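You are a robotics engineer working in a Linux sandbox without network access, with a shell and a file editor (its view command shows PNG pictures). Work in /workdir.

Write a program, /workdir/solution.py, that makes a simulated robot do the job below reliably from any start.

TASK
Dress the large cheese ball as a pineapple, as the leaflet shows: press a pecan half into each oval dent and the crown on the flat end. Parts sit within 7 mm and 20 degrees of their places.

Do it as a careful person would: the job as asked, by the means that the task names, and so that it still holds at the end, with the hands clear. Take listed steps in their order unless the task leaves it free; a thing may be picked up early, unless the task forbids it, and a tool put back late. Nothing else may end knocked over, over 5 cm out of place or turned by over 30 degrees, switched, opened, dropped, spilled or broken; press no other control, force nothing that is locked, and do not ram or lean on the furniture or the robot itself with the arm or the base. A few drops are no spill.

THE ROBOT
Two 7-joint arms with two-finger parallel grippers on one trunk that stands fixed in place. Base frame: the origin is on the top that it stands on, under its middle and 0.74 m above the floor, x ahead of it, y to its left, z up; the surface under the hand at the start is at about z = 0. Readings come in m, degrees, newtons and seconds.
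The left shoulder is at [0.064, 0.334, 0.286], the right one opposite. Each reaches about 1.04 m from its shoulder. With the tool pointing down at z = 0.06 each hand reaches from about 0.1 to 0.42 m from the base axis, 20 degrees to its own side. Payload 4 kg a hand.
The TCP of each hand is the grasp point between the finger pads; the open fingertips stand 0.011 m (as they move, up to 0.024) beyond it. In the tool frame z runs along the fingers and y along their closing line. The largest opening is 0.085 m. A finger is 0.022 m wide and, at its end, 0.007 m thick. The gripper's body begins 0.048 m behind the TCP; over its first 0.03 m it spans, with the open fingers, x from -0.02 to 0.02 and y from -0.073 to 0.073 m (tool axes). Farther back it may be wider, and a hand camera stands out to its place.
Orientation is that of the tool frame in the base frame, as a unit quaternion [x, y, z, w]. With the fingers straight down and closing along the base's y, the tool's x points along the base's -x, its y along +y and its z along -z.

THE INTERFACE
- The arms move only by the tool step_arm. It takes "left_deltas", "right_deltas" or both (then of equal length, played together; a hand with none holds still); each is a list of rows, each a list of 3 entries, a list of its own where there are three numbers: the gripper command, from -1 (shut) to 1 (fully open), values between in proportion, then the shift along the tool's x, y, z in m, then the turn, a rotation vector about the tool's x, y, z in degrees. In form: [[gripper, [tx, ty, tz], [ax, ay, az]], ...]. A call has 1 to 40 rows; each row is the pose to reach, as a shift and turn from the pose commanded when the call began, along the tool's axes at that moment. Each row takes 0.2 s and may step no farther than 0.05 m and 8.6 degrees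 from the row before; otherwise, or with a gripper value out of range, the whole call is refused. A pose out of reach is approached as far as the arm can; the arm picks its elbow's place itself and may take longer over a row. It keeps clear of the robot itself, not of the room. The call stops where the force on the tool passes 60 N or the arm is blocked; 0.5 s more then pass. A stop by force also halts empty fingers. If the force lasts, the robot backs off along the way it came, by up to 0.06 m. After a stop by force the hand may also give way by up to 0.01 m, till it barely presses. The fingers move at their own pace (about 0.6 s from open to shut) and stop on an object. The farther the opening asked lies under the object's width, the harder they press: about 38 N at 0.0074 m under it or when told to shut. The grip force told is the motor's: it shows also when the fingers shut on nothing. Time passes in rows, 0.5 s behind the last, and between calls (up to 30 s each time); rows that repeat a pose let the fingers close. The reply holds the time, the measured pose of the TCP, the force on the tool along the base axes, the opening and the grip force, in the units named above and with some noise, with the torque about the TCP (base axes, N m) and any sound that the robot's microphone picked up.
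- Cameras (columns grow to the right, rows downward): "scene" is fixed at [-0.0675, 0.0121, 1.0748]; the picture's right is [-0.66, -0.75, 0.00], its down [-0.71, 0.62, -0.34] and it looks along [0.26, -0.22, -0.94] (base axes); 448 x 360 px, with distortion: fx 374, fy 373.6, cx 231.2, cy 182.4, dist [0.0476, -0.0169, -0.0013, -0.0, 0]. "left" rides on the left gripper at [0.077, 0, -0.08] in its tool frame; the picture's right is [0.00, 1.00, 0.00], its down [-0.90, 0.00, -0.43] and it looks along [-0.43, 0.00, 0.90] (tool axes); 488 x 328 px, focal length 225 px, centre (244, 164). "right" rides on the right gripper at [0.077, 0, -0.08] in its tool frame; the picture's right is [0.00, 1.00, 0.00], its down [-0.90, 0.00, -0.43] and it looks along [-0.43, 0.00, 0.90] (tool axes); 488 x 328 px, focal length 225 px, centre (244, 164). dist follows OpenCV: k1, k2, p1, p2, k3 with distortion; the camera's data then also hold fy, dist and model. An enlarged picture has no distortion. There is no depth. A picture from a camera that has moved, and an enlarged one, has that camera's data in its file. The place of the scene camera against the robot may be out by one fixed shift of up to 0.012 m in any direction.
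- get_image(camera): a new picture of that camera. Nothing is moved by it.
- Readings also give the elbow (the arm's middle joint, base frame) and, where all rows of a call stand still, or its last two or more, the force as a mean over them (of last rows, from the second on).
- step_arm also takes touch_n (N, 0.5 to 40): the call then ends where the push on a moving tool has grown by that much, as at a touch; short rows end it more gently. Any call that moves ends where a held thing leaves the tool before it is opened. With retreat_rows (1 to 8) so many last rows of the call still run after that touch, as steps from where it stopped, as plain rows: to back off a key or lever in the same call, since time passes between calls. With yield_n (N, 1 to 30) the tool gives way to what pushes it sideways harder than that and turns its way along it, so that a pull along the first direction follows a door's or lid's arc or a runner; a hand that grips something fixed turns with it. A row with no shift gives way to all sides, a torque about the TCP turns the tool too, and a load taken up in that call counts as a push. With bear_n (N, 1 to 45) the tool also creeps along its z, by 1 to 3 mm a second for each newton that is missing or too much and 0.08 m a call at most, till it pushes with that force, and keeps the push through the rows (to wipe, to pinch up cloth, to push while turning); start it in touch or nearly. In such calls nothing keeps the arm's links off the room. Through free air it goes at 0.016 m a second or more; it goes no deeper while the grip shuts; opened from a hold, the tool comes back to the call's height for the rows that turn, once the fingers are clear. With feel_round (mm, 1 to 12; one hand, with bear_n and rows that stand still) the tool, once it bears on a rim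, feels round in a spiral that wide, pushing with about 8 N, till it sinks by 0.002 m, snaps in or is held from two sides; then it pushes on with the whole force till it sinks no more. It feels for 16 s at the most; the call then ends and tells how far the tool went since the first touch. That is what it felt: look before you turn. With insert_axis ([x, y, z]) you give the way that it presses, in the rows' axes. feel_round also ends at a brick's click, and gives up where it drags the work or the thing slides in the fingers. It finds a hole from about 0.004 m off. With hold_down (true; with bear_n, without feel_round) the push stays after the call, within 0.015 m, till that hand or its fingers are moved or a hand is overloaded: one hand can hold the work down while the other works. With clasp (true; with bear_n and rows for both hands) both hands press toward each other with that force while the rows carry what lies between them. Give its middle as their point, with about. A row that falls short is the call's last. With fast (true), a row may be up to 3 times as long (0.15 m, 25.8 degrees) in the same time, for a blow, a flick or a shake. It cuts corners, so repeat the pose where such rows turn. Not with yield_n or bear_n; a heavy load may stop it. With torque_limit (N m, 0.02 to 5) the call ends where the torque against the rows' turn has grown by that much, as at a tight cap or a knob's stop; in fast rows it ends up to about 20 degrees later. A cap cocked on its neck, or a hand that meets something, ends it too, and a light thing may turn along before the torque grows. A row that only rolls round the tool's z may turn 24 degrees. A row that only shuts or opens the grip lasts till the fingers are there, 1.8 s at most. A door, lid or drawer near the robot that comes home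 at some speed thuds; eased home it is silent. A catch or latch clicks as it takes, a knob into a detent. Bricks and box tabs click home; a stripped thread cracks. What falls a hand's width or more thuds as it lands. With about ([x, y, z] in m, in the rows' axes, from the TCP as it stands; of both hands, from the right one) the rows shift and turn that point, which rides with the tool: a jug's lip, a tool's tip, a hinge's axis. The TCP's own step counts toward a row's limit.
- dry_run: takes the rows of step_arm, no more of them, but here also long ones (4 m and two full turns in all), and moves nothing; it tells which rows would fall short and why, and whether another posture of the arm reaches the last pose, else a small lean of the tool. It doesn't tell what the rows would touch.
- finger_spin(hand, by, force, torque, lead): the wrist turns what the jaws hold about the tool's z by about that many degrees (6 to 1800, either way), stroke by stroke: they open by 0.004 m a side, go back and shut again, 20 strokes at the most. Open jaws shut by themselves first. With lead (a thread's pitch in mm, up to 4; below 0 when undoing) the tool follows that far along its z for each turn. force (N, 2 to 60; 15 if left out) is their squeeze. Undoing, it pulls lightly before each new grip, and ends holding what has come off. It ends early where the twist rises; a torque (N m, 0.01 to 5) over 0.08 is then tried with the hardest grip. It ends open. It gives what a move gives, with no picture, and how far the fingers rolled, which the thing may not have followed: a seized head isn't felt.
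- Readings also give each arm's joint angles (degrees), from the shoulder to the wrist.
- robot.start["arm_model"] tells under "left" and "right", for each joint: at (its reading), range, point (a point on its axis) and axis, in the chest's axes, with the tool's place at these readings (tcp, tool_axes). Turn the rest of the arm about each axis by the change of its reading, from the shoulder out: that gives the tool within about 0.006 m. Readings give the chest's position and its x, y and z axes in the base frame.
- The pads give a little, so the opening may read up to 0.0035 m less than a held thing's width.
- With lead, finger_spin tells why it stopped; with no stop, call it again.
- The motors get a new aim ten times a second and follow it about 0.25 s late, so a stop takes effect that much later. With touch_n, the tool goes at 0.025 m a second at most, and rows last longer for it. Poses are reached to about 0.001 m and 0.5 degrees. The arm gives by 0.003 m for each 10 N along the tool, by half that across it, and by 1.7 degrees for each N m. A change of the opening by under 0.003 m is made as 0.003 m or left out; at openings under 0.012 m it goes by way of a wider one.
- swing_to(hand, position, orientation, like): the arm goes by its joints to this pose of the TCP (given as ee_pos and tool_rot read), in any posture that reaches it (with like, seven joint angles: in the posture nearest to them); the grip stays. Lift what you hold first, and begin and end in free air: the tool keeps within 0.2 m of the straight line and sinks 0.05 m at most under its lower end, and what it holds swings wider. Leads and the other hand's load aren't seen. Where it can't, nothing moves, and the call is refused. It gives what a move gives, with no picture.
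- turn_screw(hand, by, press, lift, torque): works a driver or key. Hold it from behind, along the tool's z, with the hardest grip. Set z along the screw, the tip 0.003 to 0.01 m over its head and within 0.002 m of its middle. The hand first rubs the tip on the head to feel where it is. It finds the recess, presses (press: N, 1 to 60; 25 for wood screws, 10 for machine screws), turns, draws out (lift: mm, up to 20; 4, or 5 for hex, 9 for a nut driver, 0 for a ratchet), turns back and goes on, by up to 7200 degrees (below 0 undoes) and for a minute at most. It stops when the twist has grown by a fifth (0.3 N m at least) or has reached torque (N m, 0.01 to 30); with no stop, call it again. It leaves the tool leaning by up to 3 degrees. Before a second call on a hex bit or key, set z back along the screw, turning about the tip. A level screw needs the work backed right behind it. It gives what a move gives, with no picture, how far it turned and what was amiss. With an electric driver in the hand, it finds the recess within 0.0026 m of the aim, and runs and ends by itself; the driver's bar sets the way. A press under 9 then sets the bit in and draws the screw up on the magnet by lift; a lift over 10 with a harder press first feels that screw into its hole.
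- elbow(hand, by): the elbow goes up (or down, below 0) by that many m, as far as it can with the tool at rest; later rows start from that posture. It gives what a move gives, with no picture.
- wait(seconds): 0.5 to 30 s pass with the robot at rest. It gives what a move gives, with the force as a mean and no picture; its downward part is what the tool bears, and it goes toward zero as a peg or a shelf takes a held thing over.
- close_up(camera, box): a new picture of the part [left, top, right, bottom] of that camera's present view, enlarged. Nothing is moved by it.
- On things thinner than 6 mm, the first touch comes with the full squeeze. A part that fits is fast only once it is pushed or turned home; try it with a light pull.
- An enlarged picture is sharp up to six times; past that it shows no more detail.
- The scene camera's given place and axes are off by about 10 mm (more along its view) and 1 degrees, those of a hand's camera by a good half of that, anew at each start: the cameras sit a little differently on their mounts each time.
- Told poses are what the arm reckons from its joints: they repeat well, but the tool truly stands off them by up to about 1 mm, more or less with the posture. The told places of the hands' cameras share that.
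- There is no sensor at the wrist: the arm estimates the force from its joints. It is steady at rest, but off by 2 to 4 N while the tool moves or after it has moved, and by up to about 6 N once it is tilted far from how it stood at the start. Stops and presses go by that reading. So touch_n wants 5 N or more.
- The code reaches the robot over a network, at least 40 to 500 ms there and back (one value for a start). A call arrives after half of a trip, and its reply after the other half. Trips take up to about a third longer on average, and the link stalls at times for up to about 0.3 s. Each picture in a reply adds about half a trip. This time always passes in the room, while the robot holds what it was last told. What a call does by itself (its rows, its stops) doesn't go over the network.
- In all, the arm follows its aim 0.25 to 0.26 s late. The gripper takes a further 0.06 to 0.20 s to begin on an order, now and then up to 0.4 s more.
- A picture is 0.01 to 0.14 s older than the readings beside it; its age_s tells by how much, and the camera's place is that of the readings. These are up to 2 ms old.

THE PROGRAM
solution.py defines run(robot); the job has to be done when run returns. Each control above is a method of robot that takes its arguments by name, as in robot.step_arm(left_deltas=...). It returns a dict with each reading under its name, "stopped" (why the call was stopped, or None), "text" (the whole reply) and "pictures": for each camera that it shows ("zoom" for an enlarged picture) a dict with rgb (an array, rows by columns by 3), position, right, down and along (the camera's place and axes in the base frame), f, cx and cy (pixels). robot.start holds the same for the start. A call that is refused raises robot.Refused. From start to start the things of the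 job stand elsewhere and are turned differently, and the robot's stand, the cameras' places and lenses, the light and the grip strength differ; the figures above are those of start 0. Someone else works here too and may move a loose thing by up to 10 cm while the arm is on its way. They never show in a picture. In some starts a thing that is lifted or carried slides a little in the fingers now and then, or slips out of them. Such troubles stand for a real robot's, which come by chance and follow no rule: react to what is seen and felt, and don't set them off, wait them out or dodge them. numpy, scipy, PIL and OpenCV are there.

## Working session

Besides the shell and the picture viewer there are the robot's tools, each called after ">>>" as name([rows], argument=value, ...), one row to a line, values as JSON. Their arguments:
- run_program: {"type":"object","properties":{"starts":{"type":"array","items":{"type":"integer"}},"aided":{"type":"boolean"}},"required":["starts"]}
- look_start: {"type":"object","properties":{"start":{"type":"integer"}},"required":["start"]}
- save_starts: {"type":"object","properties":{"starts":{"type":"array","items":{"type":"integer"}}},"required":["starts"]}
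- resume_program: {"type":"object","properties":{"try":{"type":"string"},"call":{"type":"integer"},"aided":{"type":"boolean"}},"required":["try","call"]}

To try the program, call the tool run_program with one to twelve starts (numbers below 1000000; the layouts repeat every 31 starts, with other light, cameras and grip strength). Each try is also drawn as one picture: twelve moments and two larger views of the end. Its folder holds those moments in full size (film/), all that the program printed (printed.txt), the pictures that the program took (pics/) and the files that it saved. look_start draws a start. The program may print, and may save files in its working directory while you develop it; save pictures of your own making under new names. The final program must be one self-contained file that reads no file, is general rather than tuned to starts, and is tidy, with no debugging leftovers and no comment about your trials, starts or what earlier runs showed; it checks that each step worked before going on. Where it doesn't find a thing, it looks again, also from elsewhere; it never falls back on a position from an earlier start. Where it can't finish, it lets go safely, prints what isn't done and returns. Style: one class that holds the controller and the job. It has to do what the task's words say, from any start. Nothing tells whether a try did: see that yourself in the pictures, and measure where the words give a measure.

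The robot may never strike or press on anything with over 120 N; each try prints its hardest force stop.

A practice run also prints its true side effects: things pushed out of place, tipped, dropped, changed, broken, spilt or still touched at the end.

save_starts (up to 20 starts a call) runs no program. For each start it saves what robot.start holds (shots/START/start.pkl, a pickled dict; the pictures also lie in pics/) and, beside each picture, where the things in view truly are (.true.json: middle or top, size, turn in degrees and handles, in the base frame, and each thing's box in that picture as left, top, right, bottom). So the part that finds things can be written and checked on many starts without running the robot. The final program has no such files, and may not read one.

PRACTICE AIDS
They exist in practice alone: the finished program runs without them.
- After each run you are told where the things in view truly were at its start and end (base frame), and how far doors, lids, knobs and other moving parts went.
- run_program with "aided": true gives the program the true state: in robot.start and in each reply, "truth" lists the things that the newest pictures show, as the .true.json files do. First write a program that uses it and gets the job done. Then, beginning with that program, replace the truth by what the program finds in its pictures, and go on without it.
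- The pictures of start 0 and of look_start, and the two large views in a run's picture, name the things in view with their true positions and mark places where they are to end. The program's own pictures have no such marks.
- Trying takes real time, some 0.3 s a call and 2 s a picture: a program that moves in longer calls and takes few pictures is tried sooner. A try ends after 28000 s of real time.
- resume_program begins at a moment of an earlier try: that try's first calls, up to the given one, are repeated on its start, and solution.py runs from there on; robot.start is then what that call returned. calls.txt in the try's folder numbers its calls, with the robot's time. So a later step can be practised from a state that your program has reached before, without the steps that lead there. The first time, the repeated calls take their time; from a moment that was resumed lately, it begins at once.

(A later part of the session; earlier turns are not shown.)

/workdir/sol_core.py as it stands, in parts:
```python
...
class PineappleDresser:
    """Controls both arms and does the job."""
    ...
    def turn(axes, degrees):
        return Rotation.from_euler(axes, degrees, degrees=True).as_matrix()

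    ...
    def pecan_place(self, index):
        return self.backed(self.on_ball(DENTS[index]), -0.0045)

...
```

>>> run_program(starts=[136,137,138,139,140,141,142,143,144,145,146,147])

```text
start 136: the program ran to its end; ended at 2491 s after 1623 calls; force stops 0; side effects: none; picture: runs/076_start136/film.png
truly, at the start (base frame, m): large cheese ball middle [0.396, -0.216, 0.029], turned -96.0 degrees; pecan half middle [0.25, 0.164, 0.013], turned 155.0 degrees; pecan half middle [0.426, -0.439, 0.009], turned -102.0 degrees; pecan half middle [0.335, 0.076, 0.013], turned -50.0 degrees; pecan half middle [0.329, -0.702, 0.005], turned -10.0 degrees; pecan half middle [0.186, -0.067, 0.005], turned 175.0 degrees; pecan half middle [0.159, -0.238, 0.005], turned 111.0 degrees; pecan half middle [0.346, 0.024, 0.013], turned 116.0 degrees; pecan half middle [0.155, -0.535, 0.005], turned -24.0 degrees; pecan half middle [0.461, 0.058, 0.005], turned 94.0 degrees; pecan half middle [0.214, -0.303, 0.005], turned 67.0 degrees; pecan half middle [0.225, 0.258, 0.005], turned 94.0 degrees; pecan half middle [0.165, -0.616, 0.005], turned -25.0 degrees; pecan half middle [0.392, 0.147, 0.005], turned 172.0 degrees; pineapple crown middle [0.577, -0.489, 0.05], turned 108.0 degrees; leaflet middle [0.634, -0.192, 0.133], turned -91.0 degrees
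truly, at the end (base frame, m): large cheese ball middle [0.396, -0.215, 0.029], turned -97.0 degrees; pecan half middle [0.399, -0.188, 0.061], turned 84.0 degrees; pecan half middle [0.451, -0.195, 0.045], turned -98.0 degrees; pecan half middle [0.374, -0.164, 0.057], turned -97.0 degrees; pecan half middle [0.393, -0.23, 0.056], turned 84.0 degrees; pecan half middle [0.37, -0.207, 0.056], turned 85.0 degrees; pecan half middle [0.347, -0.183, 0.045], turned 85.0 degrees; pecan half middle [0.38, -0.118, 0.05], turned 78.0 degrees; pecan half middle [0.456, -0.15, 0.042], turned 89.0 degrees; pecan half middle [0.423, -0.213, 0.056], turned 81.0 degrees; pecan half middle [0.352, -0.139, 0.042], turned 77.0 degrees; pecan half middle [0.404, -0.146, 0.059], turned 83.0 degrees; pecan half middle [0.41, -0.102, 0.047], turned 84.0 degrees; pecan half middle [0.428, -0.17, 0.057], turned 84.0 degrees; pecan half middle [0.433, -0.127, 0.05], turned -92.0 degrees; pineapple crown middle [0.385, -0.315, 0.052], turned 30.0 degrees
Setback: a pecan has left its place.
Setback: it is not where it was seen.

start 137: the program ran to its end; ended at 2104 s after 1373 calls; force stops 0; side effects: none; picture: runs/076_start137/film.png
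truly, at the start (base frame, m): large cheese ball middle [0.326, -0.184, 0.029], turned -145.0 degrees; pecan half middle [0.224, 0.013, 0.005], turned -96.0 degrees; pecan half middle [0.684, -0.318, 0.005], turned 87.0 degrees; pecan half middle [0.304, 0.079, 0.005], turned -12.0 degrees; pecan half middle [0.522, -0.351, 0.013], turned -60.0 degrees; pecan half middle [0.175, -0.012, 0.005], turned 11.0 degrees; pecan half middle [0.365, -0.397, 0.005], turned -118.0 degrees; pecan half middle [-0.098, 0.107, 0.005], turned 176.0 degrees; pecan half middle [0.415, -0.556, 0.005], turned 123.0 degrees; pecan half middle [0.269, 0.184, 0.005], turned -174.0 degrees; pecan half middle [0.336, -0.439, 0.005], turned -154.0 degrees; pecan half middle [0.055, -0.122, 0.005], turned -126.0 degrees; pecan half middle [0.452, -0.514, 0.005], turned -152.0 degrees; pecan half middle [0.042, 0.167, 0.013], turned -176.0 degrees; pecan half middle [0.597, -0.229, 0.005], turned -11.0 degrees; pineapple crown middle [0.679, -0.164, 0.05], turned 127.0 degrees
truly, at the end (base frame, m): large cheese ball middle [0.324, -0.184, 0.029], turned -145.0 degrees; pecan half middle [0.317, -0.125, 0.046], turned 37.0 degrees; pecan half middle [0.38, -0.179, 0.057], turned 37.0 degrees; pecan half middle [0.345, -0.203, 0.056], turned -147.0 degrees; pecan half middle [0.313, -0.158, 0.056], turned 37.0 degrees; pecan half middle [0.379, -0.21, 0.045], turned -146.0 degrees; pecan half middle [0.352, -0.101, 0.042], turned 29.0 degrees; pecan half middle [0.382, -0.144, 0.059], turned -145.0 degrees; pecan half middle [0.312, -0.193, 0.056], turned 35.0 degrees; pecan half middle [0.348, -0.168, 0.061], turned 35.0 degrees; pecan half middle [0.388, -0.107, 0.05], turned -150.0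 degrees; pecan half middle [0.347, -0.132, 0.057], turned -145.0 degrees; pecan half middle [0.417, -0.119, 0.048], turned -144.0 degrees; pecan half middle [0.413, -0.186, 0.041], turned 41.0 degrees; pecan half middle [0.416, -0.154, 0.05], turned 40.0 degrees; pineapple crown middle [0.242, -0.243, 0.051], turned -44.0 degrees
Setback: nowhere to park the left arm.

start 138: the program ran to its end; ended at 2704 s after 1514 calls; force stops 0; side effects: none; picture: runs/076_start138/film.png
truly, at the start (base frame, m): large cheese ball middle [0.401, -0.231, 0.029], turned -89.0 degrees; pecan half middle [0.193, -0.153, 0.005], turned -12.0 degrees; pecan half middle [0.247, -0.282, 0.005], turned -18.0 degrees; pecan half middle [0.257, -0.097, 0.005], turned -130.0 degrees; pecan half middle [0.471, -0.455, 0.005], turned 40.0 degrees; pecan half middle [0.48, 0.021, 0.005], turned -71.0 degrees; pecan half middle [0.337, -0.491, 0.013], turned 165.0 degrees; pecan half middle [0.34, 0.181, 0.01], turned 52.0 degrees; pecan half middle [0.615, -0.51, 0.005], turned -28.0 degrees; pecan half middle [0.22, 0.03, 0.013], turned 30.0 degrees; pecan half middle [0.34, 0.272, 0.005], turned -150.0 degrees; pecan half middle [0.124, -0.581, 0.005], turned -52.0 degrees; pecan half middle [0.311, 0.118, 0.013], turned -131.0 degrees; pecan half middle [0.399, -0.621, 0.013], turned -178.0 degrees; pineapple crown middle [0.551, -0.449, 0.05], turned -80.0 degrees; pecan board middle [0.285, 0.091, 0.004], turned -111.0 degrees
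truly, at the end (base frame, m): large cheese ball middle [0.401, -0.229, 0.029], turned -89.0 degrees; pecan half middle [0.427, -0.139, 0.051], turned 96.0 degrees; pecan half middle [0.348, -0.206, 0.045], turned -88.0 degrees; pecan half middle [0.373, -0.138, 0.05], turned -94.0 degrees; pecan half middle [0.453, -0.203, 0.045], turned 90.0 degrees; pecan half middle [0.374, -0.226, 0.056], turned -87.0 degrees; pecan half middle [0.428, -0.224, 0.056], turned -92.0 degrees; pecan half middle [0.373, -0.182, 0.057], turned 90.0 degrees; pecan half middle [0.399, -0.117, 0.048], turned -89.0 degrees; pecan half middle [0.428, -0.182, 0.057], turned -88.0 degrees; pecan half middle [0.348, -0.163, 0.043], turned -95.0 degrees; pecan half middle [0.401, -0.202, 0.061], turned -89.0 degrees; pecan half middle [0.452, -0.162, 0.042], turned -83.0 degrees; pecan half middle [0.4, -0.159, 0.059], turned -89.0 degrees; pecan half middle [0.401, -0.249, 0.055], turned -89.0 degrees; pineapple crown middle [0.402, -0.33, 0.052], turned -161.0 degrees
Setback: a pecan has left its place.

start 139: the program ran to its end; ended at 2161 s after 1447 calls; force stops 0; side effects: none; picture: runs/076_start139/film.png
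truly, at the start (base frame, m): large cheese ball middle [0.313, -0.174, 0.029], turned -89.0 degrees; pecan half middle [0.287, 0.242, 0.011], turned 69.0 degrees; pecan half middle [0.165, -0.31, 0.005], turned 81.0 degrees; pecan half middle [0.183, -0.043, 0.005], turned -86.0 degrees; pecan half middle [0.436, -0.428, 0.005], turned -36.0 degrees; pecan half middle [0.429, 0.096, 0.005], turned 106.0 degrees; pecan half middle [0.388, -0.557, 0.01], turned 98.0 degrees; pecan half middle [0.339, 0.132, 0.013], turned 13.0 degrees; pecan half middle [0.217, -0.45, 0.011], turned 26.0 degrees; pecan half middle [0.219, 0.093, 0.013], turned -4.0 degrees; pecan half middle [0.157, -0.437, 0.005], turned 38.0 degrees; pecan half middle [0.126, 0.171, 0.005], turned -30.0 degrees; pecan half middle [0.556, -0.385, 0.005], turned 18.0 degrees; pecan half middle [0.435, 0.05, 0.005], turned 4.0 degrees; pecan half middle [0.271, -0.568, 0.013], turned -173.0 degrees; pineapple crown middle [0.472, -0.522, 0.05], turned -104.0 degrees
truly, at the end (base frame, m): large cheese ball middle [0.313, -0.173, 0.029], turned -89.0 degrees; pecan half middle [0.285, -0.169, 0.055], turned 93.0 degrees; pecan half middle [0.259, -0.106, 0.042], turned -95.0 degrees; pecan half middle [0.339, -0.169, 0.056], turned -92.0 degrees; pecan half middle [0.284, -0.083, 0.051], turned 85.0 degrees; pecan half middle [0.311, -0.06, 0.048], turned 91.0 degrees; pecan half middle [0.26, -0.149, 0.045], turned -88.0 degrees; pecan half middle [0.314, -0.19, 0.056], turned -89.0 degrees; pecan half middle [0.364, -0.146, 0.046], turned -90.0 degrees; pecan half middle [0.339, -0.125, 0.057], turned 92.0 degrees; pecan half middle [0.364, -0.104, 0.043], turned -83.0 degrees; pecan half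 middle [0.313, -0.147, 0.061], turned -90.0 degrees; pecan half middle [0.339, -0.082, 0.051], turned 96.0 degrees; pecan half middle [0.284, -0.126, 0.057], turned -90.0 degrees; pecan half middle [0.312, -0.103, 0.059], turned -89.0 degrees; pineapple crown middle [0.314, -0.275, 0.051], turned -164.0 degrees

start 140: the program ran to its end; ended at 2040 s after 1434 calls; force stops 0; side effects: none; picture: runs/076_start140/film.png
truly, at the start (base frame, m): large cheese ball middle [0.375, -0.21, 0.029], turned -90.0 degrees; pecan half middle [0.512, 0.086, 0.005], turned -22.0 degrees; pecan half middle [0.3, 0.093, 0.013], turned -64.0 degrees; pecan half middle [0.113, -0.267, 0.005], turned -162.0 degrees; pecan half middle [0.455, 0.085, 0.005], turned 83.0 degrees; pecan half middle [0.234, -0.559, 0.005], turned 11.0 degrees; pecan half middle [0.22, -0.045, 0.005], turned -49.0 degrees; pecan half middle [0.347, -0.677, 0.005], turned -174.0 degrees; pecan half middle [0.424, 0.015, 0.005], turned -92.0 degrees; pecan half middle [0.18, -0.284, 0.005], turned 115.0 degrees; pecan half middle [0.203, -0.15, 0.005], turned -176.0 degrees; pecan half middle [0.329, -0.522, 0.013], turned -153.0 degrees; pecan half middle [0.36, 0.22, 0.01], turned 96.0 degrees; pecan half middle [0.508, -0.52, 0.005], turned -150.0 degrees; pineapple crown middle [0.633, -0.491, 0.05], turned 163.0 degrees; leaflet middle [0.646, -0.21, 0.133], turned -90.0 degrees
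truly, at the end (base frame, m): large cheese ball middle [0.374, -0.209, 0.029], turned -90.0 degrees; pecan half middle [0.374, -0.141, 0.059], turned -90.0 degrees; pecan half middle [0.322, -0.184, 0.045], turned -89.0 degrees; pecan half middle [0.374, -0.184, 0.061], turned -91.0 degrees; pecan half middle [0.427, -0.14, 0.042], turned -84.0 degrees; pecan half middle [0.374, -0.226, 0.056], turned 90.0 degrees; pecan half middle [0.402, -0.118, 0.05], turned 95.0 degrees; pecan half middle [0.346, -0.162, 0.057], turned -91.0 degrees; pecan half middle [0.401, -0.204, 0.056], turned -92.0 degrees; pecan half middle [0.401, -0.161, 0.057], turned -90.0 degrees; pecan half middle [0.322, -0.141, 0.042], turned 84.0 degrees; pecan half middle [0.347, -0.204, 0.056], turned 92.0 degrees; pecan half middle [0.427, -0.182, 0.045], turned -91.0 degrees; pecan half middle [0.375, -0.097, 0.048], turned 90.0 degrees; pecan half middle [0.348, -0.119, 0.051], turned 85.0 degrees; pineapple crown middle [0.374, -0.311, 0.051], turned 29.0 degrees

start 141: the program ran to its end; ended at 3118 s after 1934 calls; force stops 0; side effects: none; picture: runs/076_start141/film.png
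truly, at the start (base frame, m): large cheese ball middle [0.325, -0.16, 0.029], turned -90.0 degrees; pecan half middle [0.173, -0.231, 0.005], turned 87.0 degrees; pecan half middle [0.396, -0.505, 0.005], turned -88.0 degrees; pecan half middle [0.2, 0.058, 0.005], turned 6.0 degrees; pecan half middle [0.071, -0.256, 0.005], turned 95.0 degrees; pecan half middle [0.136, -0.068, 0.005], turned -170.0 degrees; pecan half middle [0.381, -0.625, 0.005], turned 89.0 degrees; pecan half middle [0.201, 0.109, 0.013], turned -53.0 degrees; pecan half middle [0.362, -0.37, 0.005], turned -179.0 degrees; pecan half middle [0.512, 0.087, 0.005], turned -30.0 degrees; pecan half middle [0.481, -0.463, 0.005], turned -29.0 degrees; pecan half middle [0.417, 0.067, 0.005], turned -157.0 degrees; pecan half middle [0.179, -0.172, 0.005], turned -148.0 degrees; pecan half middle [0.302, 0.25, 0.013], turned 2.0 degrees; pineapple crown middle [0.388, -0.436, 0.05], turned 125.0 degrees; leaflet middle [0.595, -0.218, 0.133], turned -89.0 degrees
truly, at the end (base frame, m): large cheese ball middle [0.324, -0.159, 0.029], turned -90.0 degrees; pecan half middle [0.296, -0.112, 0.057], turned 89.0 degrees; pecan half middle [0.298, -0.067, 0.051], turned 85.0 degrees; pecan half middle [0.325, -0.047, 0.048], turned -89.0 degrees; pecan half middle [0.377, -0.09, 0.042], turned -84.0 degrees; pecan half middle [0.272, -0.09, 0.043], turned -96.0 degrees; pecan half middle [0.351, -0.154, 0.056], turned 88.0 degrees; pecan half middle [0.324, -0.175, 0.056], turned 90.0 degrees; pecan half middle [0.272, -0.132, 0.046], turned 91.0 degrees; pecan half middle [0.325, -0.089, 0.059], turned -91.0 degrees; pecan half middle [0.377, -0.133, 0.045], turned 89.0 degrees; pecan half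 middle [0.351, -0.111, 0.057], turned -89.0 degrees; pecan half middle [0.297, -0.154, 0.056], turned -88.0 degrees; pecan half middle [0.324, -0.132, 0.061], turned -90.0 degrees; pecan half middle [0.353, -0.069, 0.05], turned 95.0 degrees; pineapple crown middle [0.326, -0.261, 0.05], turned -97.0 degrees
Setback: a pecan has left its place.
Setback: a pecan has left its place.

start 142: the program ran to its end; ended at 2135 s after 1466 calls; force stops 0; side effects: none; picture: runs/076_start142/film.png
truly, at the start (base frame, m): large cheese ball middle [0.375, -0.21, 0.029], turned -90.0 degrees; pecan half middle [0.329, 0.196, 0.013], turned 97.0 degrees; pecan half middle [0.46, -0.441, 0.005], turned -62.0 degrees; pecan half middle [0.216, -0.097, 0.005], turned -120.0 degrees; pecan half middle [0.249, -0.624, 0.012], turned -1.0 degrees; pecan half middle [0.264, 0.223, 0.013], turned -59.0 degrees; pecan half middle [0.155, -0.452, 0.005], turned 161.0 degrees; pecan half middle [0.608, 0.107, 0.005], turned -6.0 degrees; pecan half middle [0.519, -0.634, 0.005], turned 85.0 degrees; pecan half middle [0.491, 0.005, 0.005], turned 127.0 degrees; pecan half middle [0.507, -0.361, 0.005], turned 84.0 degrees; pecan half middle [0.47, 0.102, 0.005], turned -10.0 degrees; pecan half middle [0.402, -0.552, 0.013], turned -170.0 degrees; pecan half middle [0.313, 0.254, 0.01], turned -118.0 degrees; pecan half middle [0.182, -0.39, 0.005], turned -37.0 degrees; pineapple crown middle [0.529, -0.545, 0.05], turned -150.0 degrees
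truly, at the end (base frame, m): large cheese ball middle [0.374, -0.209, 0.029], turned -90.0 degrees; pecan half middle [0.375, -0.225, 0.056], turned 90.0 degrees; pecan half middle [0.427, -0.183, 0.045], turned -92.0 degrees; pecan half middle [0.347, -0.119, 0.051], turned -95.0 degrees; pecan half middle [0.401, -0.161, 0.057], turned 91.0 degrees; pecan half middle [0.374, -0.184, 0.061], turned -90.0 degrees; pecan half middle [0.427, -0.14, 0.042], turned -84.0 degrees; pecan half middle [0.347, -0.205, 0.056], turned -88.0 degrees; pecan half middle [0.374, -0.14, 0.059], turned 90.0 degrees; pecan half middle [0.402, -0.205, 0.055], turned 88.0 degrees; pecan half middle [0.322, -0.183, 0.046], turned 91.0 degrees; pecan half middle [0.346, -0.162, 0.057], turned 89.0 degrees; pecan half middle [0.374, -0.096, 0.047], turned -90.0 degrees; pecan half middle [0.402, -0.119, 0.05], turned 94.0 degrees; pecan half middle [0.322, -0.14, 0.042], turned -96.0 degrees; pineapple crown middle [0.375, -0.312, 0.05], turned -175.0 degrees
Setback: its shape is not seen clearly.

start 143: the program ran to its end; ended at 2821 s after 1888 calls; force stops 0; side effects: none; picture: runs/076_start143/film.png
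truly, at the start (base frame, m): large cheese ball middle [0.367, -0.208, 0.029], turned -91.0 degrees; pecan half middle [0.364, 0.021, 0.013], turned 141.0 degrees; pecan half middle [0.506, 0.056, 0.005], turned 124.0 degrees; pecan half middle [0.448, -0.54, 0.005], turned 106.0 degrees; pecan half middle [0.343, 0.159, 0.013], turned 77.0 degrees; pecan half middle [0.315, -0.419, 0.005], turned -171.0 degrees; pecan half middle [0.211, -0.227, 0.005], turned -151.0 degrees; pecan half middle [0.54, 0.186, 0.005], turned -75.0 degrees; pecan half middle [0.159, -0.338, 0.005], turned 30.0 degrees; pecan half middle [0.474, 0.141, 0.005], turned 55.0 degrees; pecan half middle [0.161, -0.158, 0.005], turned 9.0 degrees; pecan half middle [0.298, 0.259, 0.005], turned -110.0 degrees; pecan half middle [0.251, -0.54, 0.009], turned 17.0 degrees; pineapple crown middle [0.576, -0.536, 0.05], turned 174.0 degrees; pecan board middle [0.303, 0.095, 0.004], turned -94.0 degrees; pecan board middle [0.34, -0.53, 0.004], turned -90.0 degrees
truly, at the end (base frame, m): large cheese ball middle [0.366, -0.208, 0.029], turned -91.0 degrees; pecan half middle [0.341, -0.158, 0.057], turned 87.0 degrees; pecan half middle [0.42, -0.182, 0.044], turned 87.0 degrees; pecan half middle [0.396, -0.159, 0.057], turned 90.0 degrees; pecan half middle [0.37, -0.094, 0.047], turned -91.0 degrees; pecan half middle [0.369, -0.137, 0.059], turned 89.0 degrees; pecan half middle [0.316, -0.137, 0.042], turned -97.0 degrees; pecan half middle [0.315, -0.181, 0.046], turned -90.0 degrees; pecan half middle [0.34, -0.202, 0.056], turned 91.0 degrees; pecan half middle [0.395, -0.202, 0.056], turned 86.0 degrees; pecan half middle [0.42, -0.139, 0.042], turned 95.0 degrees; pecan half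 middle [0.367, -0.18, 0.061], turned 89.0 degrees; pecan half middle [0.342, -0.117, 0.051], turned -96.0 degrees; pecan half middle [0.396, -0.118, 0.05], turned -86.0 degrees; pecan half middle [0.367, -0.223, 0.056], turned 89.0 degrees; pineapple crown middle [0.366, -0.309, 0.052], turned 111.0 degrees
Setback: the fingers closed on nothing.
Setback: a pecan has left its place.

start 144: the program ran to its end; ended at 2298 s after 1435 calls; force stops 0; side effects: none; picture: runs/076_start144/film.png
truly, at the start (base frame, m): large cheese ball middle [0.334, -0.158, 0.029], turned -89.0 degrees; pecan half middle [0.34, 0.079, 0.005], turned -59.0 degrees; pecan half middle [0.089, -0.593, 0.005], turned 26.0 degrees; pecan half middle [0.258, 0.309, 0.005], turned -21.0 degrees; pecan half middle [0.245, 0.157, 0.013], turned 44.0 degrees; pecan half middle [0.204, -0.345, 0.009], turned 111.0 degrees; pecan half middle [0.49, 0.224, 0.005], turned 3.0 degrees; pecan half middle [0.484, -0.489, 0.005], turned -154.0 degrees; pecan half middle [0.193, -0.1, 0.005], turned -45.0 degrees; pecan half middle [0.148, -0.267, 0.005], turned 3.0 degrees; pecan half middle [0.198, 0.221, 0.013], turned 117.0 degrees; pecan half middle [0.143, -0.194, 0.005], turned 168.0 degrees; pecan half middle [0.408, 0.148, 0.005], turned -53.0 degrees; pineapple crown middle [0.422, -0.402, 0.05], turned 76.0 degrees; leaflet middle [0.596, -0.187, 0.133], turned -90.0 degrees; pecan board middle [0.192, 0.181, 0.004], turned -87.0 degrees
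truly, at the end (base frame, m): large cheese ball middle [0.333, -0.158, 0.029], turned -89.0 degrees; pecan half middle [0.306, -0.11, 0.058], turned -90.0 degrees; pecan half middle [0.306, -0.067, 0.051], turned 86.0 degrees; pecan half middle [0.361, -0.154, 0.055], turned 88.0 degrees; pecan half middle [0.28, -0.134, 0.045], turned -88.0 degrees; pecan half middle [0.333, -0.045, 0.048], turned 91.0 degrees; pecan half middle [0.306, -0.153, 0.056], turned 93.0 degrees; pecan half middle [0.385, -0.089, 0.042], turned -83.0 degrees; pecan half middle [0.333, -0.088, 0.059], turned -90.0 degrees; pecan half middle [0.386, -0.133, 0.045], turned -91.0 degrees; pecan half middle [0.28, -0.089, 0.042], turned -95.0 degrees; pecan half middle [0.333, -0.131, 0.061], turned 90.0 degrees; pecan half middle [0.36, -0.067, 0.05], turned -84.0 degrees; pecan half middle [0.361, -0.11, 0.057], turned -88.0 degrees; pecan half middle [0.334, -0.174, 0.056], turned 91.0 degrees; pineapple crown middle [0.336, -0.26, 0.05], turned 8.0 degrees
Setback: the fingers closed on nothing.
Setback: it is not where it was seen.

start 145: the program ran to its end; ended at 2928 s after 1957 calls; force stops 0; side effects: none; picture: runs/076_start145/film.png
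truly, at the start (base frame, m): large cheese ball middle [0.344, -0.152, 0.029], turned -93.0 degrees; pecan half middle [0.201, 0.128, 0.013], turned -120.0 degrees; pecan half middle [0.346, -0.417, 0.013], turned 97.0 degrees; pecan half middle [0.182, -0.355, 0.005], turned 32.0 degrees; pecan half middle [0.517, 0.121, 0.005], turned 15.0 degrees; pecan half middle [0.321, -0.55, 0.013], turned -21.0 degrees; pecan half middle [0.356, -0.5, 0.013], turned -132.0 degrees; pecan half middle [0.127, -0.051, 0.005], turned -85.0 degrees; pecan half middle [0.345, 0.328, 0.005], turned 147.0 degrees; pecan half middle [0.415, -0.393, 0.005], turned 166.0 degrees; pineapple crown middle [0.579, -0.482, 0.05], turned -143.0 degrees; leaflet middle [0.577, -0.193, 0.133], turned -89.0 degrees; pecan board middle [0.29, -0.48, 0.004], turned -90.0 degrees; pecan board middle [0.206, 0.183, 0.004], turned -82.0 degrees
truly, at the end (base frame, m): large cheese ball middle [0.344, -0.151, 0.029], turned -93.0 degrees; pecan half middle [0.398, -0.127, 0.045], turned -94.0 degrees; pecan half middle [0.4, -0.085, 0.042], turned 93.0 degrees; pecan half middle [0.349, -0.082, 0.059], turned -93.0 degrees; pecan half middle [0.375, -0.106, 0.057], turned 88.0 degrees; pecan half middle [0.377, -0.063, 0.051], turned 92.0 degrees; pecan half middle [0.296, -0.079, 0.042], turned -99.0 degrees; pecan half middle [0.346, -0.124, 0.061], turned -93.0 degrees; pecan half middle [0.344, -0.167, 0.056], turned 87.0 degrees; pecan half middle [0.323, -0.059, 0.051], turned -98.0 degrees; pecan half middle [0.32, -0.102, 0.058], turned 86.0 degrees; pecan half middle [0.294, -0.123, 0.046], turned -92.0 degrees; pecan half middle [0.351, -0.039, 0.048], turned 86.0 degrees; pecan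 half middle [0.317, -0.145, 0.056], turned 89.0 degrees; pecan half middle [0.373, -0.15, 0.055], turned -96.0 degrees; pineapple crown middle [0.341, -0.253, 0.05], turned 32.0 degrees
Setback: a pecan has left its place.
Setback: a pecan has left its place.

start 146: the program ran to its end; ended at 2856 s after 1870 calls; force stops 0; side effects: none; picture: runs/076_start146/film.png
truly, at the start (base frame, m): large cheese ball middle [0.387, -0.225, 0.029], turned -88.0 degrees; pecan half middle [0.242, -0.197, 0.005], turned 121.0 degrees; pecan half middle [0.292, -0.585, 0.013], turned -11.0 degrees; pecan half middle [0.417, 0.175, 0.005], turned 58.0 degrees; pecan half middle [0.424, -0.675, 0.005], turned -7.0 degrees; pecan half middle [0.242, -0.105, 0.005], turned 162.0 degrees; pecan half middle [0.188, -0.615, 0.005], turned 30.0 degrees; pecan half middle [0.351, -0.533, 0.013], turned -99.0 degrees; pecan half middle [0.421, 0.266, 0.005], turned -82.0 degrees; pecan half middle [0.31, -0.441, 0.013], turned -56.0 degrees; pecan half middle [0.286, -0.7, 0.005], turned -102.0 degrees; pecan half middle [0.406, 0.03, 0.005], turned 169.0 degrees; pecan half middle [0.239, -0.258, 0.005], turned 4.0 degrees; pineapple crown middle [0.469, -0.548, 0.05], turned 76.0 degrees; leaflet middle [0.636, -0.22, 0.133], turned -90.0 degrees; pecan board middle [0.34, -0.53, 0.004], turned -90.0 degrees
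truly, at the end (base frame, m): large cheese ball middle [0.384, -0.223, 0.029], turned -88.0 degrees; pecan half middle [0.355, -0.13, 0.05], turned 87.0 degrees; pecan half middle [0.332, -0.2, 0.046], turned 94.0 degrees; pecan half middle [0.381, -0.153, 0.059], turned 92.0 degrees; pecan half middle [0.331, -0.156, 0.043], turned 86.0 degrees; pecan half middle [0.436, -0.153, 0.041], turned 98.0 degrees; pecan half middle [0.411, -0.173, 0.057], turned 93.0 degrees; pecan half middle [0.414, -0.219, 0.055], turned 90.0 degrees; pecan half middle [0.358, -0.219, 0.056], turned 95.0 degrees; pecan half middle [0.383, -0.197, 0.061], turned -88.0 degrees; pecan half middle [0.38, -0.111, 0.048], turned -88.0 degrees; pecan half middle [0.437, -0.195, 0.045], turned 91.0 degrees; pecan half middle [0.385, -0.241, 0.056], turned -88.0 degrees; pecan half middle [0.409, -0.13, 0.05], turned -83.0 degrees; pecan half middle [0.356, -0.178, 0.058], turned -89.0 degrees; pineapple crown middle [0.39, -0.325, 0.051], turned 17.0 degrees
Setback: a pecan has left its place.
Setback: a pecan has left its place.
Setback: a pecan has left its place.
Setback: a pecan has left its place.
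Setback: a pecan has left its place.
Setback: a pecan has left its place.
Setback: it is not where it was seen.

start 147: the program ran to its end; ended at 2412 s after 1497 calls; force stops 0; side effects: none; picture: runs/076_start147/film.png
truly, at the start (base frame, m): large cheese ball middle [0.329, -0.171, 0.029], turned -85.0 degrees; pecan half middle [0.331, 0.054, 0.005], turned 180.0 degrees; pecan half middle [0.152, -0.277, 0.005], turned 16.0 degrees; pecan half middle [0.238, 0.362, 0.005], turned -150.0 degrees; pecan half middle [0.111, -0.503, 0.005], turned -139.0 degrees; pecan half middle [0.318, 0.134, 0.009], turned 155.0 degrees; pecan half middle [0.476, -0.42, 0.005], turned 117.0 degrees; pecan half middle [0.152, 0.093, 0.013], turned 72.0 degrees; pecan half middle [0.603, -0.445, 0.005], turned 73.0 degrees; pecan half middle [0.43, 0.083, 0.005], turned 41.0 degrees; pecan half middle [0.175, -0.193, 0.005], turned 111.0 degrees; pecan half middle [0.122, -0.141, 0.005], turned 90.0 degrees; pecan half middle [0.153, -0.072, 0.005], turned -128.0 degrees; pecan half middle [0.516, 0.134, 0.005], turned -99.0 degrees; pecan half middle [0.33, -0.593, 0.013], turned 119.0 degrees; pineapple crown middle [0.46, -0.526, 0.05], turned 87.0 degrees
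truly, at the end (base frame, m): large cheese ball middle [0.329, -0.171, 0.029], turned -85.0 degrees; pecan half middle [0.297, -0.125, 0.057], turned -86.0 degrees; pecan half middle [0.275, -0.148, 0.046], turned -84.0 degrees; pecan half middle [0.38, -0.139, 0.045], turned 93.0 degrees; pecan half middle [0.376, -0.096, 0.041], turned 101.0 degrees; pecan half middle [0.331, -0.186, 0.056], turned 95.0 degrees; pecan half middle [0.32, -0.057, 0.047], turned -86.0 degrees; pecan half middle [0.323, -0.098, 0.059], turned 93.0 degrees; pecan half middle [0.272, -0.105, 0.042], turned 90.0 degrees; pecan half middle [0.353, -0.12, 0.057], turned 96.0 degrees; pecan half middle [0.348, -0.075, 0.05], turned 100.0 degrees; pecan half middle [0.356, -0.164, 0.056], turned 93.0 degrees; pecan half middle [0.302, -0.168, 0.056], turned -83.0 degrees; pecan half middle [0.328, -0.144, 0.061], turned -85.0 degrees; pecan half middle [0.295, -0.082, 0.051], turned -90.0 degrees; pineapple crown middle [0.338, -0.272, 0.05], turned 6.0 degrees
```

```bash
cd /workdir && cat judge.py; head -c 700 e072.txt; echo; ls runs/076_start136 | head; md5sum solution.py
```

```text
"""judge.py FILE: lines 'start: bx by yaw | x y z yaw; ... | cx cy cz' in mm -> errors"""
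import sys, numpy as np
from sol_core import *
d=PineappleDresser.__new__(PineappleDresser)
for l in open(sys.argv[1]):
    if ':' not in l: continue
    n,r=l.split(':'); b,p,c=r.split('|'); b=np.array(b.split(),float); c=np.array(c.split(),float)/1e3
    P=np.array([q.split() for q in p.split(';')],float); d.platter=(np.r_[b[:2]/1e3,0],d.turn('z',b[2])); out=[]; worst=[0,0]
    for i in range(14):
        pl,R=d.pecan_place(i); e=np.linalg.norm(P[:,:3]/1e3-pl,axis=1); k=e.argmin()
        if e[k]>.02: out.append('-'); continue
        y=abs((P[k,3]-d.heading(R[:,0])+90)%180-90); out.append('%.0f'%(1e3*e[k])); worst=[max(worst[0],1e3*e[k]),max(worst[1],y)]
    s=d.on_ball(SEAT); print(n,' '.join(out),'| worst %.1f mm %.0f deg | crown'%tuple(worst),((c-s[0])@s[1]*1e3).round(1))
124: 360 -221 -92 | 334 -173 57 -93;414 -197 45 87;309 -194 46 89;310 -153 43 -98;363 -109 48 88;389 -220 55 -94;362 -152 59 88;416 -155 42 -86;361 -195 61 88;391 -132 50 -87;389 -175 57 89;334 -217 56 90;359 -238 56 89;336 -130 51 -97 | 359 -323 51
125: 375 -210 -90 | 402 -162 57 91;402 -205 56 -92;376 -139 59 90;322 -140 42 84;402 -116 50 95;345 -161 57 89;375 -225 56 89;322 -183 45 91;375 -97 48 90;347 -206 55 91;347 -119 50 85;427 -141 42 96;375 -183 61 -90;427 -184 45 -92 | 375 -312 50
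126: 409 -126 -92 | 359 -56 42 82;385 -31 50 83;462 -100 46 -93;382 -77 57 -93;407 -147 55 89;412 -12 47 -92;464 -59 42 94;436 -120 56 -94;410 -99 61 -93;382 -119 56 -90;411 -56 59 88;358 -99 45 -91;437 -
calls.txt
film
film.png
pics
printed.txt
solution.py
220470be18d8af72f390c03fb18b3eae  solution.py
```

```bash
cd /workdir && cat > e076.txt <<'EOF'
136: 396 -215 -97 | 399 -188 61 84;451 -195 45 -98;374 -164 57 -97;393 -230 56 84;370 -207 56 85;347 -183 45 85;380 -118 50 78;456 -150 42 89;423 -213 56 81;352 -139 42 77;404 -146 59 83;410 -102 47 84;428 -170 57 84;433 -127 50 -92 | 385 -315 52
137: 324 -184 -145 | 317 -125 46 37;380 -179 57 37;345 -203 56 -147;313 -158 56 37;379 -210 45 -146;352 -101 42 29;382 -144 59 -145;312 -193 56 35;348 -168 61 35;388 -107 50 -150;347 -132 57 -145;417 -119 48 -144;413 -186 41 41;416 -154 50 40 | 242 -243 51
138: 401 -229 -89 | 427 -139 51 96;348 -206 45 -88;373 -138 50 -94;453 -203 45 90;374 -226 56 -87;428 -224 56 -92;373 -182 57 90;399 -117 48 -89;428 -182 57 -88;348 -163 43 -95;401 -202 61 -89;452 -162 42 -83;400 -159 59 -89;401 -249 55 -89 | 402 -330 52
139: 313 -173 -89 | 285 -169 55 93;259 -106 42 -95;339 -169 56 -92;284 -83 51 85;311 -60 48 91;260 -149 45 -88;314 -190 56 -89;364 -146 46 -90;339 -125 57 92;364 -104 43 -83;313 -147 61 -90;339 -82 51 96;284 -126 57 -90;312 -103 59 -89 | 314 -275 51
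140: 374 -209 -90 | 374 -141 59 -90;322 -184 45 -89;374 -184 61 -91;427 -140 42 -84;374 -226 56 90;402 -118 50 95;346 -162 57 -91;401 -204 56 -92;401 -161 57 -90;322 -141 42 84;347 -204 56 92;427 -182 45 -91;375 -97 48 90;348 -119 51 85 | 374 -311 51
141: 324 -159 -90 | 296 -112 57 89;298 -67 51 85;325 -47 48 -89;377 -90 42 -84;272 -90 43 -96;351 -154 56 88;324 -175 56 90;272 -132 46 91;325 -89 59 -91;377 -133 45 89;351 -111 57 -89;297 -154 56 -88;324 -132 61 -90;353 -69 50 95 | 326 -261 50
142: 374 -209 -90 | 375 -225 56 90;427 -183 45 -92;347 -119 51 -95;401 -161 57 91;374 -184 61 -90;427 -140 42 -84;347 -205 56 -88;374 -140 59 90;402 -205 55 88;322 -183 46 91;346 -162 57 89;374 -96 47 -90;402 -119 50 94;322 -140 42 -96 | 375 -312 50
143: 366 -208 -91 | 341 -158 57 87;420 -182 44 87;396 -159 57 90;370 -94 47 -91;369 -137 59 89;316 -137 42 -97;315 -181 46 -90;340 -202 56 91;395 -202 56 86;420 -139 42 95;367 -180 61 89;342 -117 51 -96;396 -118 50 -86;367 -223 56 89 | 366 -309 52
144: 333 -158 -89 | 306 -110 58 -90;306 -67 51 86;361 -154 55 88;280 -134 45 -88;333 -45 48 91;306 -153 56 93;385 -89 42 -83;333 -88 59 -90;386 -133 45 -91;280 -89 42 -95;333 -131 61 90;360 -67 50 -84;361 -110 57 -88;334 -174 56 91 | 336 -260 50
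145: 344 -151 -93 | 398 -127 45 -94;400 -85 42 93;349 -82 59 -93;375 -106 57 88;377 -63 51 92;296 -79 42 -99;346 -124 61 -93;344 -167 56 87;323 -59 51 -98;320 -102 58 86;294 -123 46 -92;351 -39 48 86;317 -145 56 89;373 -150 55 -96 | 341 -253 50
146: 384 -223 -88 | 355 -130 50 87;332 -200 46 94;381 -153 59 92;331 -156 43 86;436 -153 41 98;411 -173 57 93;414 -219 55 90;358 -219 56 95;383 -197 61 -88;380 -111 48 -88;437 -195 45 91;385 -241 56 -88;409 -130 50 -83;356 -178 58 -89 | 390 -325 51
147: 329 -171 -85 | 297 -125 57 -86;275 -148 46 -84;380 -139 45 93;376 -96 41 101;331 -186 56 95;320 -57 47 -86;323 -98 59 93;272 -105 42 90;353 -120 57 96;348 -75 50 100;356 -164 56 93;302 -168 56 -83;328 -144 61 -85;295 -82 51 -90 | 338 -272 50
EOF
cat src/[0-8]*.py > sol_core.py; python3 judge.py e076.txt; for s in $(seq 136 147); do echo "$s: $(sort runs/076_start$s/printed.txt | uniq -c | tr -s ' ' | tr '\n' ';')"; done; ls runs/076_start136/film; python3 -c "
import cv2; print(cv2.imread('runs/076_start136/film.png').shape)"; head -5 runs/076_start136/calls.txt; grep -il -E "thud|slip" runs/076_start*/calls.txt
```

```text
136 2 1 2 2 2 1 1 1 2 5 2 2 4 3 | worst 4.7 mm 1 deg | crown [-1.7  1.3 47.6]
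137 3 2 2 2 2 3 2 2 3 7 5 3 4 3 | worst 6.9 mm 1 deg | crown [-0.6  1.3 47.5]
138 2 2 3 1 1 1 1 1 1 2 2 2 2 1 | worst 2.9 mm 1 deg | crown [-1.5 -0.8 48. ]
139 1 2 1 2 1 1 1 1 1 1 1 2 1 2 | worst 1.9 mm 1 deg | crown [-0.1 -0.8 48.4]
140 0 0 0 1 1 1 1 1 2 1 3 2 2 1 | worst 2.7 mm 1 deg | crown [-0.1 -0.  48.3]
141 2 2 1 1 1 1 1 1 2 3 2 2 2 1 | worst 2.7 mm 1 deg | crown [ 0.7  2.  47.8]
142 0 1 2 2 1 1 1 0 1 1 2 1 2 1 | worst 2.3 mm 1 deg | crown [ 1.2  1.  48.7]
143 3 3 3 3 3 3 3 2 2 2 4 1 2 2 | worst 3.6 mm 1 deg | crown [-1.5  1.8 48. ]
144 2 2 2 3 2 2 1 1 2 3 3 2 2 2 | worst 2.9 mm 1 deg | crown [ 0.7  1.2 47.9]
145 2 2 2 1 2 1 2 1 1 2 2 0 2 2 | worst 2.5 mm 1 deg | crown [ 0.7  2.3 47.9]
146 1 2 1 1 3 1 3 2 3 4 3 1 4 1 | worst 4.5 mm 1 deg | crown [-0.1  2.4 48.5]
147 2 5 2 3 2 2 1 1 4 2 3 2 4 3 | worst 5.0 mm 2 deg | crown [ 0.4  0.2 47.3]
136:  1 Setback: a pecan has left its place.; 1 Setback: it is not where it was seen.;
137:  1 Setback: nowhere to park the left arm.;
138:  1 Setback: a pecan has left its place.;
139: 
140: 
141:  2 Setback: a pecan has left its place.;
142:  1 Setback: its shape is not seen clearly.;
143:  1 Setback: a pecan has left its place.; 1 Setback: the fingers closed on nothing.;
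144:  1 Setback: it is not where it was seen.; 1 Setback: the fingers closed on nothing.;
145:  2 Setback: a pecan has left its place.;
146:  6 Setback: a pecan has left its place.; 1 Setback: it is not where it was seen.;
147: 
00_0s.png
01_58s.png
02_136s.png
03_219s.png
04_420s.png
05_643s.png
06_883s.png
07_1086s.png
08_1483s.png
09_1827s.png
10_2366s.png
11_2491s.png
(1000, 1280, 3)
1 8.2 s swing_to
2 10.6 s swing_to
3 12.7 s swing_to
4 12.8 s get_image
5 13.3 s close_up
```

View /workdir/runs/076_start146/film.png

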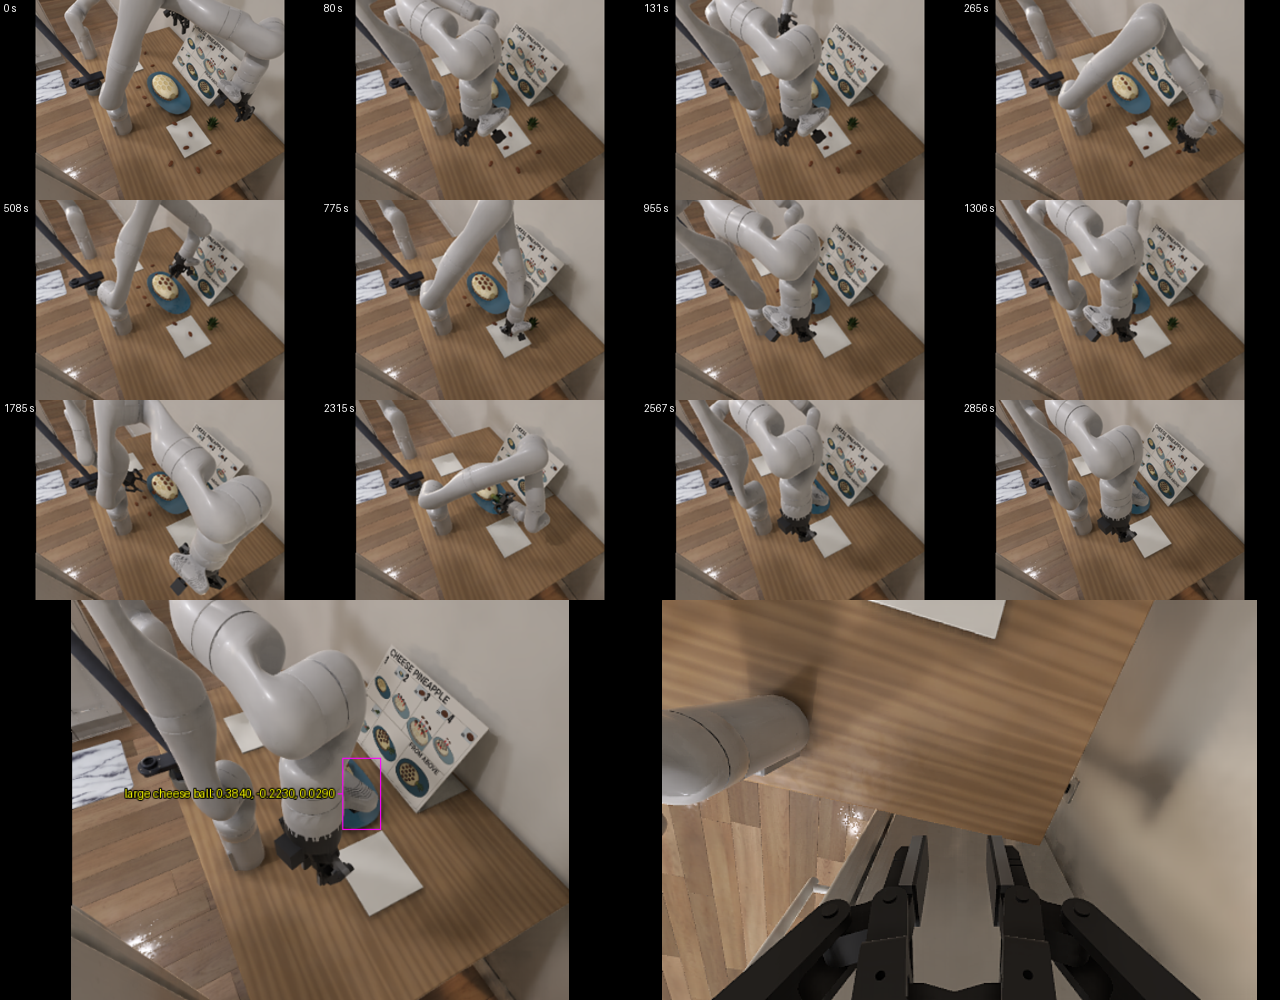

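```bash
cd /workdir && cat pv.py; ls runs/076_start137/pics | tail -12; ls runs/076_start137/pics | wc -l; python3 - <<'EOF'
import numpy as np
from sol_core import *
np.set_printoptions(suppress=True,precision=1)
d=PineappleDresser.__new__(PineappleDresser)
for l in open('e076.txt'):
    n,r=l.split(':')
    if n not in('137','136','147','146'): continue
    b,p,c=r.split('|'); b=np.array(b.split(),float); P=np.array([q.split() for q in p.split(';')],float); d.platter=(np.r_[b[:2]/1e3,0],d.turn('z',b[2]))
    print(n)
    for i in range(14):
        pl,R=d.pecan_place(i); k=np.linalg.norm(P[:,:3]/1e3-pl,axis=1).argmin(); print('  ',i,(P[k,:3]-pl*1e3)@R,end='')
    print()
EOF
```

```text
import glob,cv2,sys,json,numpy as np
from tools import sheet
def files(run): return sorted(glob.glob(f'/workdir/runs/{run}/pics/*.png'),key=lambda f:int(f.split('/')[-1].split('_')[0]))
def pshow(fs,cols=5,out='v/a.png',w=300):
    ims=[]
    for f in fs:
        im=cv2.imread(f); im=cv2.resize(im,(w,int(w*im.shape[0]/im.shape[1])),interpolation=cv2.INTER_AREA)
        cv2.putText(im,f.split('/')[-1][:-4],(3,14),0,0.5,(0,0,255),1); ims.append(im)
    cv2.imwrite(out,sheet(ims,cols))
964_right.json
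964_right.png
965_zoom.json
965_zoom.png
980_zoom.json
980_zoom.png
984_right.json
984_right.png
985_zoom.json
985_zoom.png
997_zoom.json
997_zoom.png
596
136
   0 [-1.7 -0.3 -0.1]   1 [-1.1 -0.5  0.4]   2 [-2.  -1.1 -0.6]   3 [-2.4  0.1  0.4]   4 [-1.7 -0.8 -0.2]   5 [-1.  -0.9  0.2]   6 [-1.2 -0.6 -0.1]   7 [-0.7  0.4  0. ]   8 [-2.2 -1.  -0.1]   9 [-4.5 -0.6  1.2]   10 [-1.1  1.5 -0.4]   11 [-0.3 -1.8 -0.2]   12 [-3.7  0.9 -0. ]   13 [-1.9 -1.9  0.5]
137
   0 [-3.4  0.7 -0.2]   1 [-2.1  0.5  0.6]   2 [-2.3  0.5 -0.7]   3 [-1.7  0.1  1.2]   4 [-1.8  0.9  0.3]   5 [-1.7 -2.2  0.7]   6 [-2.3  0.4  0.1]   7 [-1.9 -0.4  0.1]   8 [-2.7  1.1  0.8]   9 [-6.8  0.6  1.3]   10 [-4.7  2.1 -0.1]   11 [-2.7 -1.1  0.4]   12 [-3.7  2.3 -0.2]   13 [-2.4 -1.1 -0.1]
146
   0 [-0.5 -0.1 -0.1]   1 [-1.7 -0.6  0.5]   2 [ 0.7  0.4 -0.1]   3 [-0.4 -0.1  0.7]   4 [-2.1  1.6  0.5]   5 [1.  0.9 0.6]   6 [1.1 3.1 0.3]   7 [-0.8  1.3 -0.3]   8 [-2.2  1.1  0.7]   9 [-4.3  1.2  0.4]   10 [-0.7  3.   0.6]   11 [ 0.7 -0.1 -0.2]   12 [0.1 3.7 0.3]   13 [-0.7  0.5 -0.4]
147
   0 [-1.5  1.4 -0.1]   1 [-4.9  0.4  1. ]   2 [-2.1  0.7 -0.7]   3 [-2.9  1.   0.6]   4 [-1.8  1.2  0.4]   5 [-1.7 -0.8  0.2]   6 [-0.6  0.3  0.3]   7 [-1.3  0.5 -0.1]   8 [-4.2  0.2  0.9]   9 [-1.8  1.2  0.8]   10 [-2.   2.7  0.4]   11 [-2.2 -0.6  0.1]   12 [-2.5  2.8  0.1]   13 [-2.7 -0.4 -0.6]
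```

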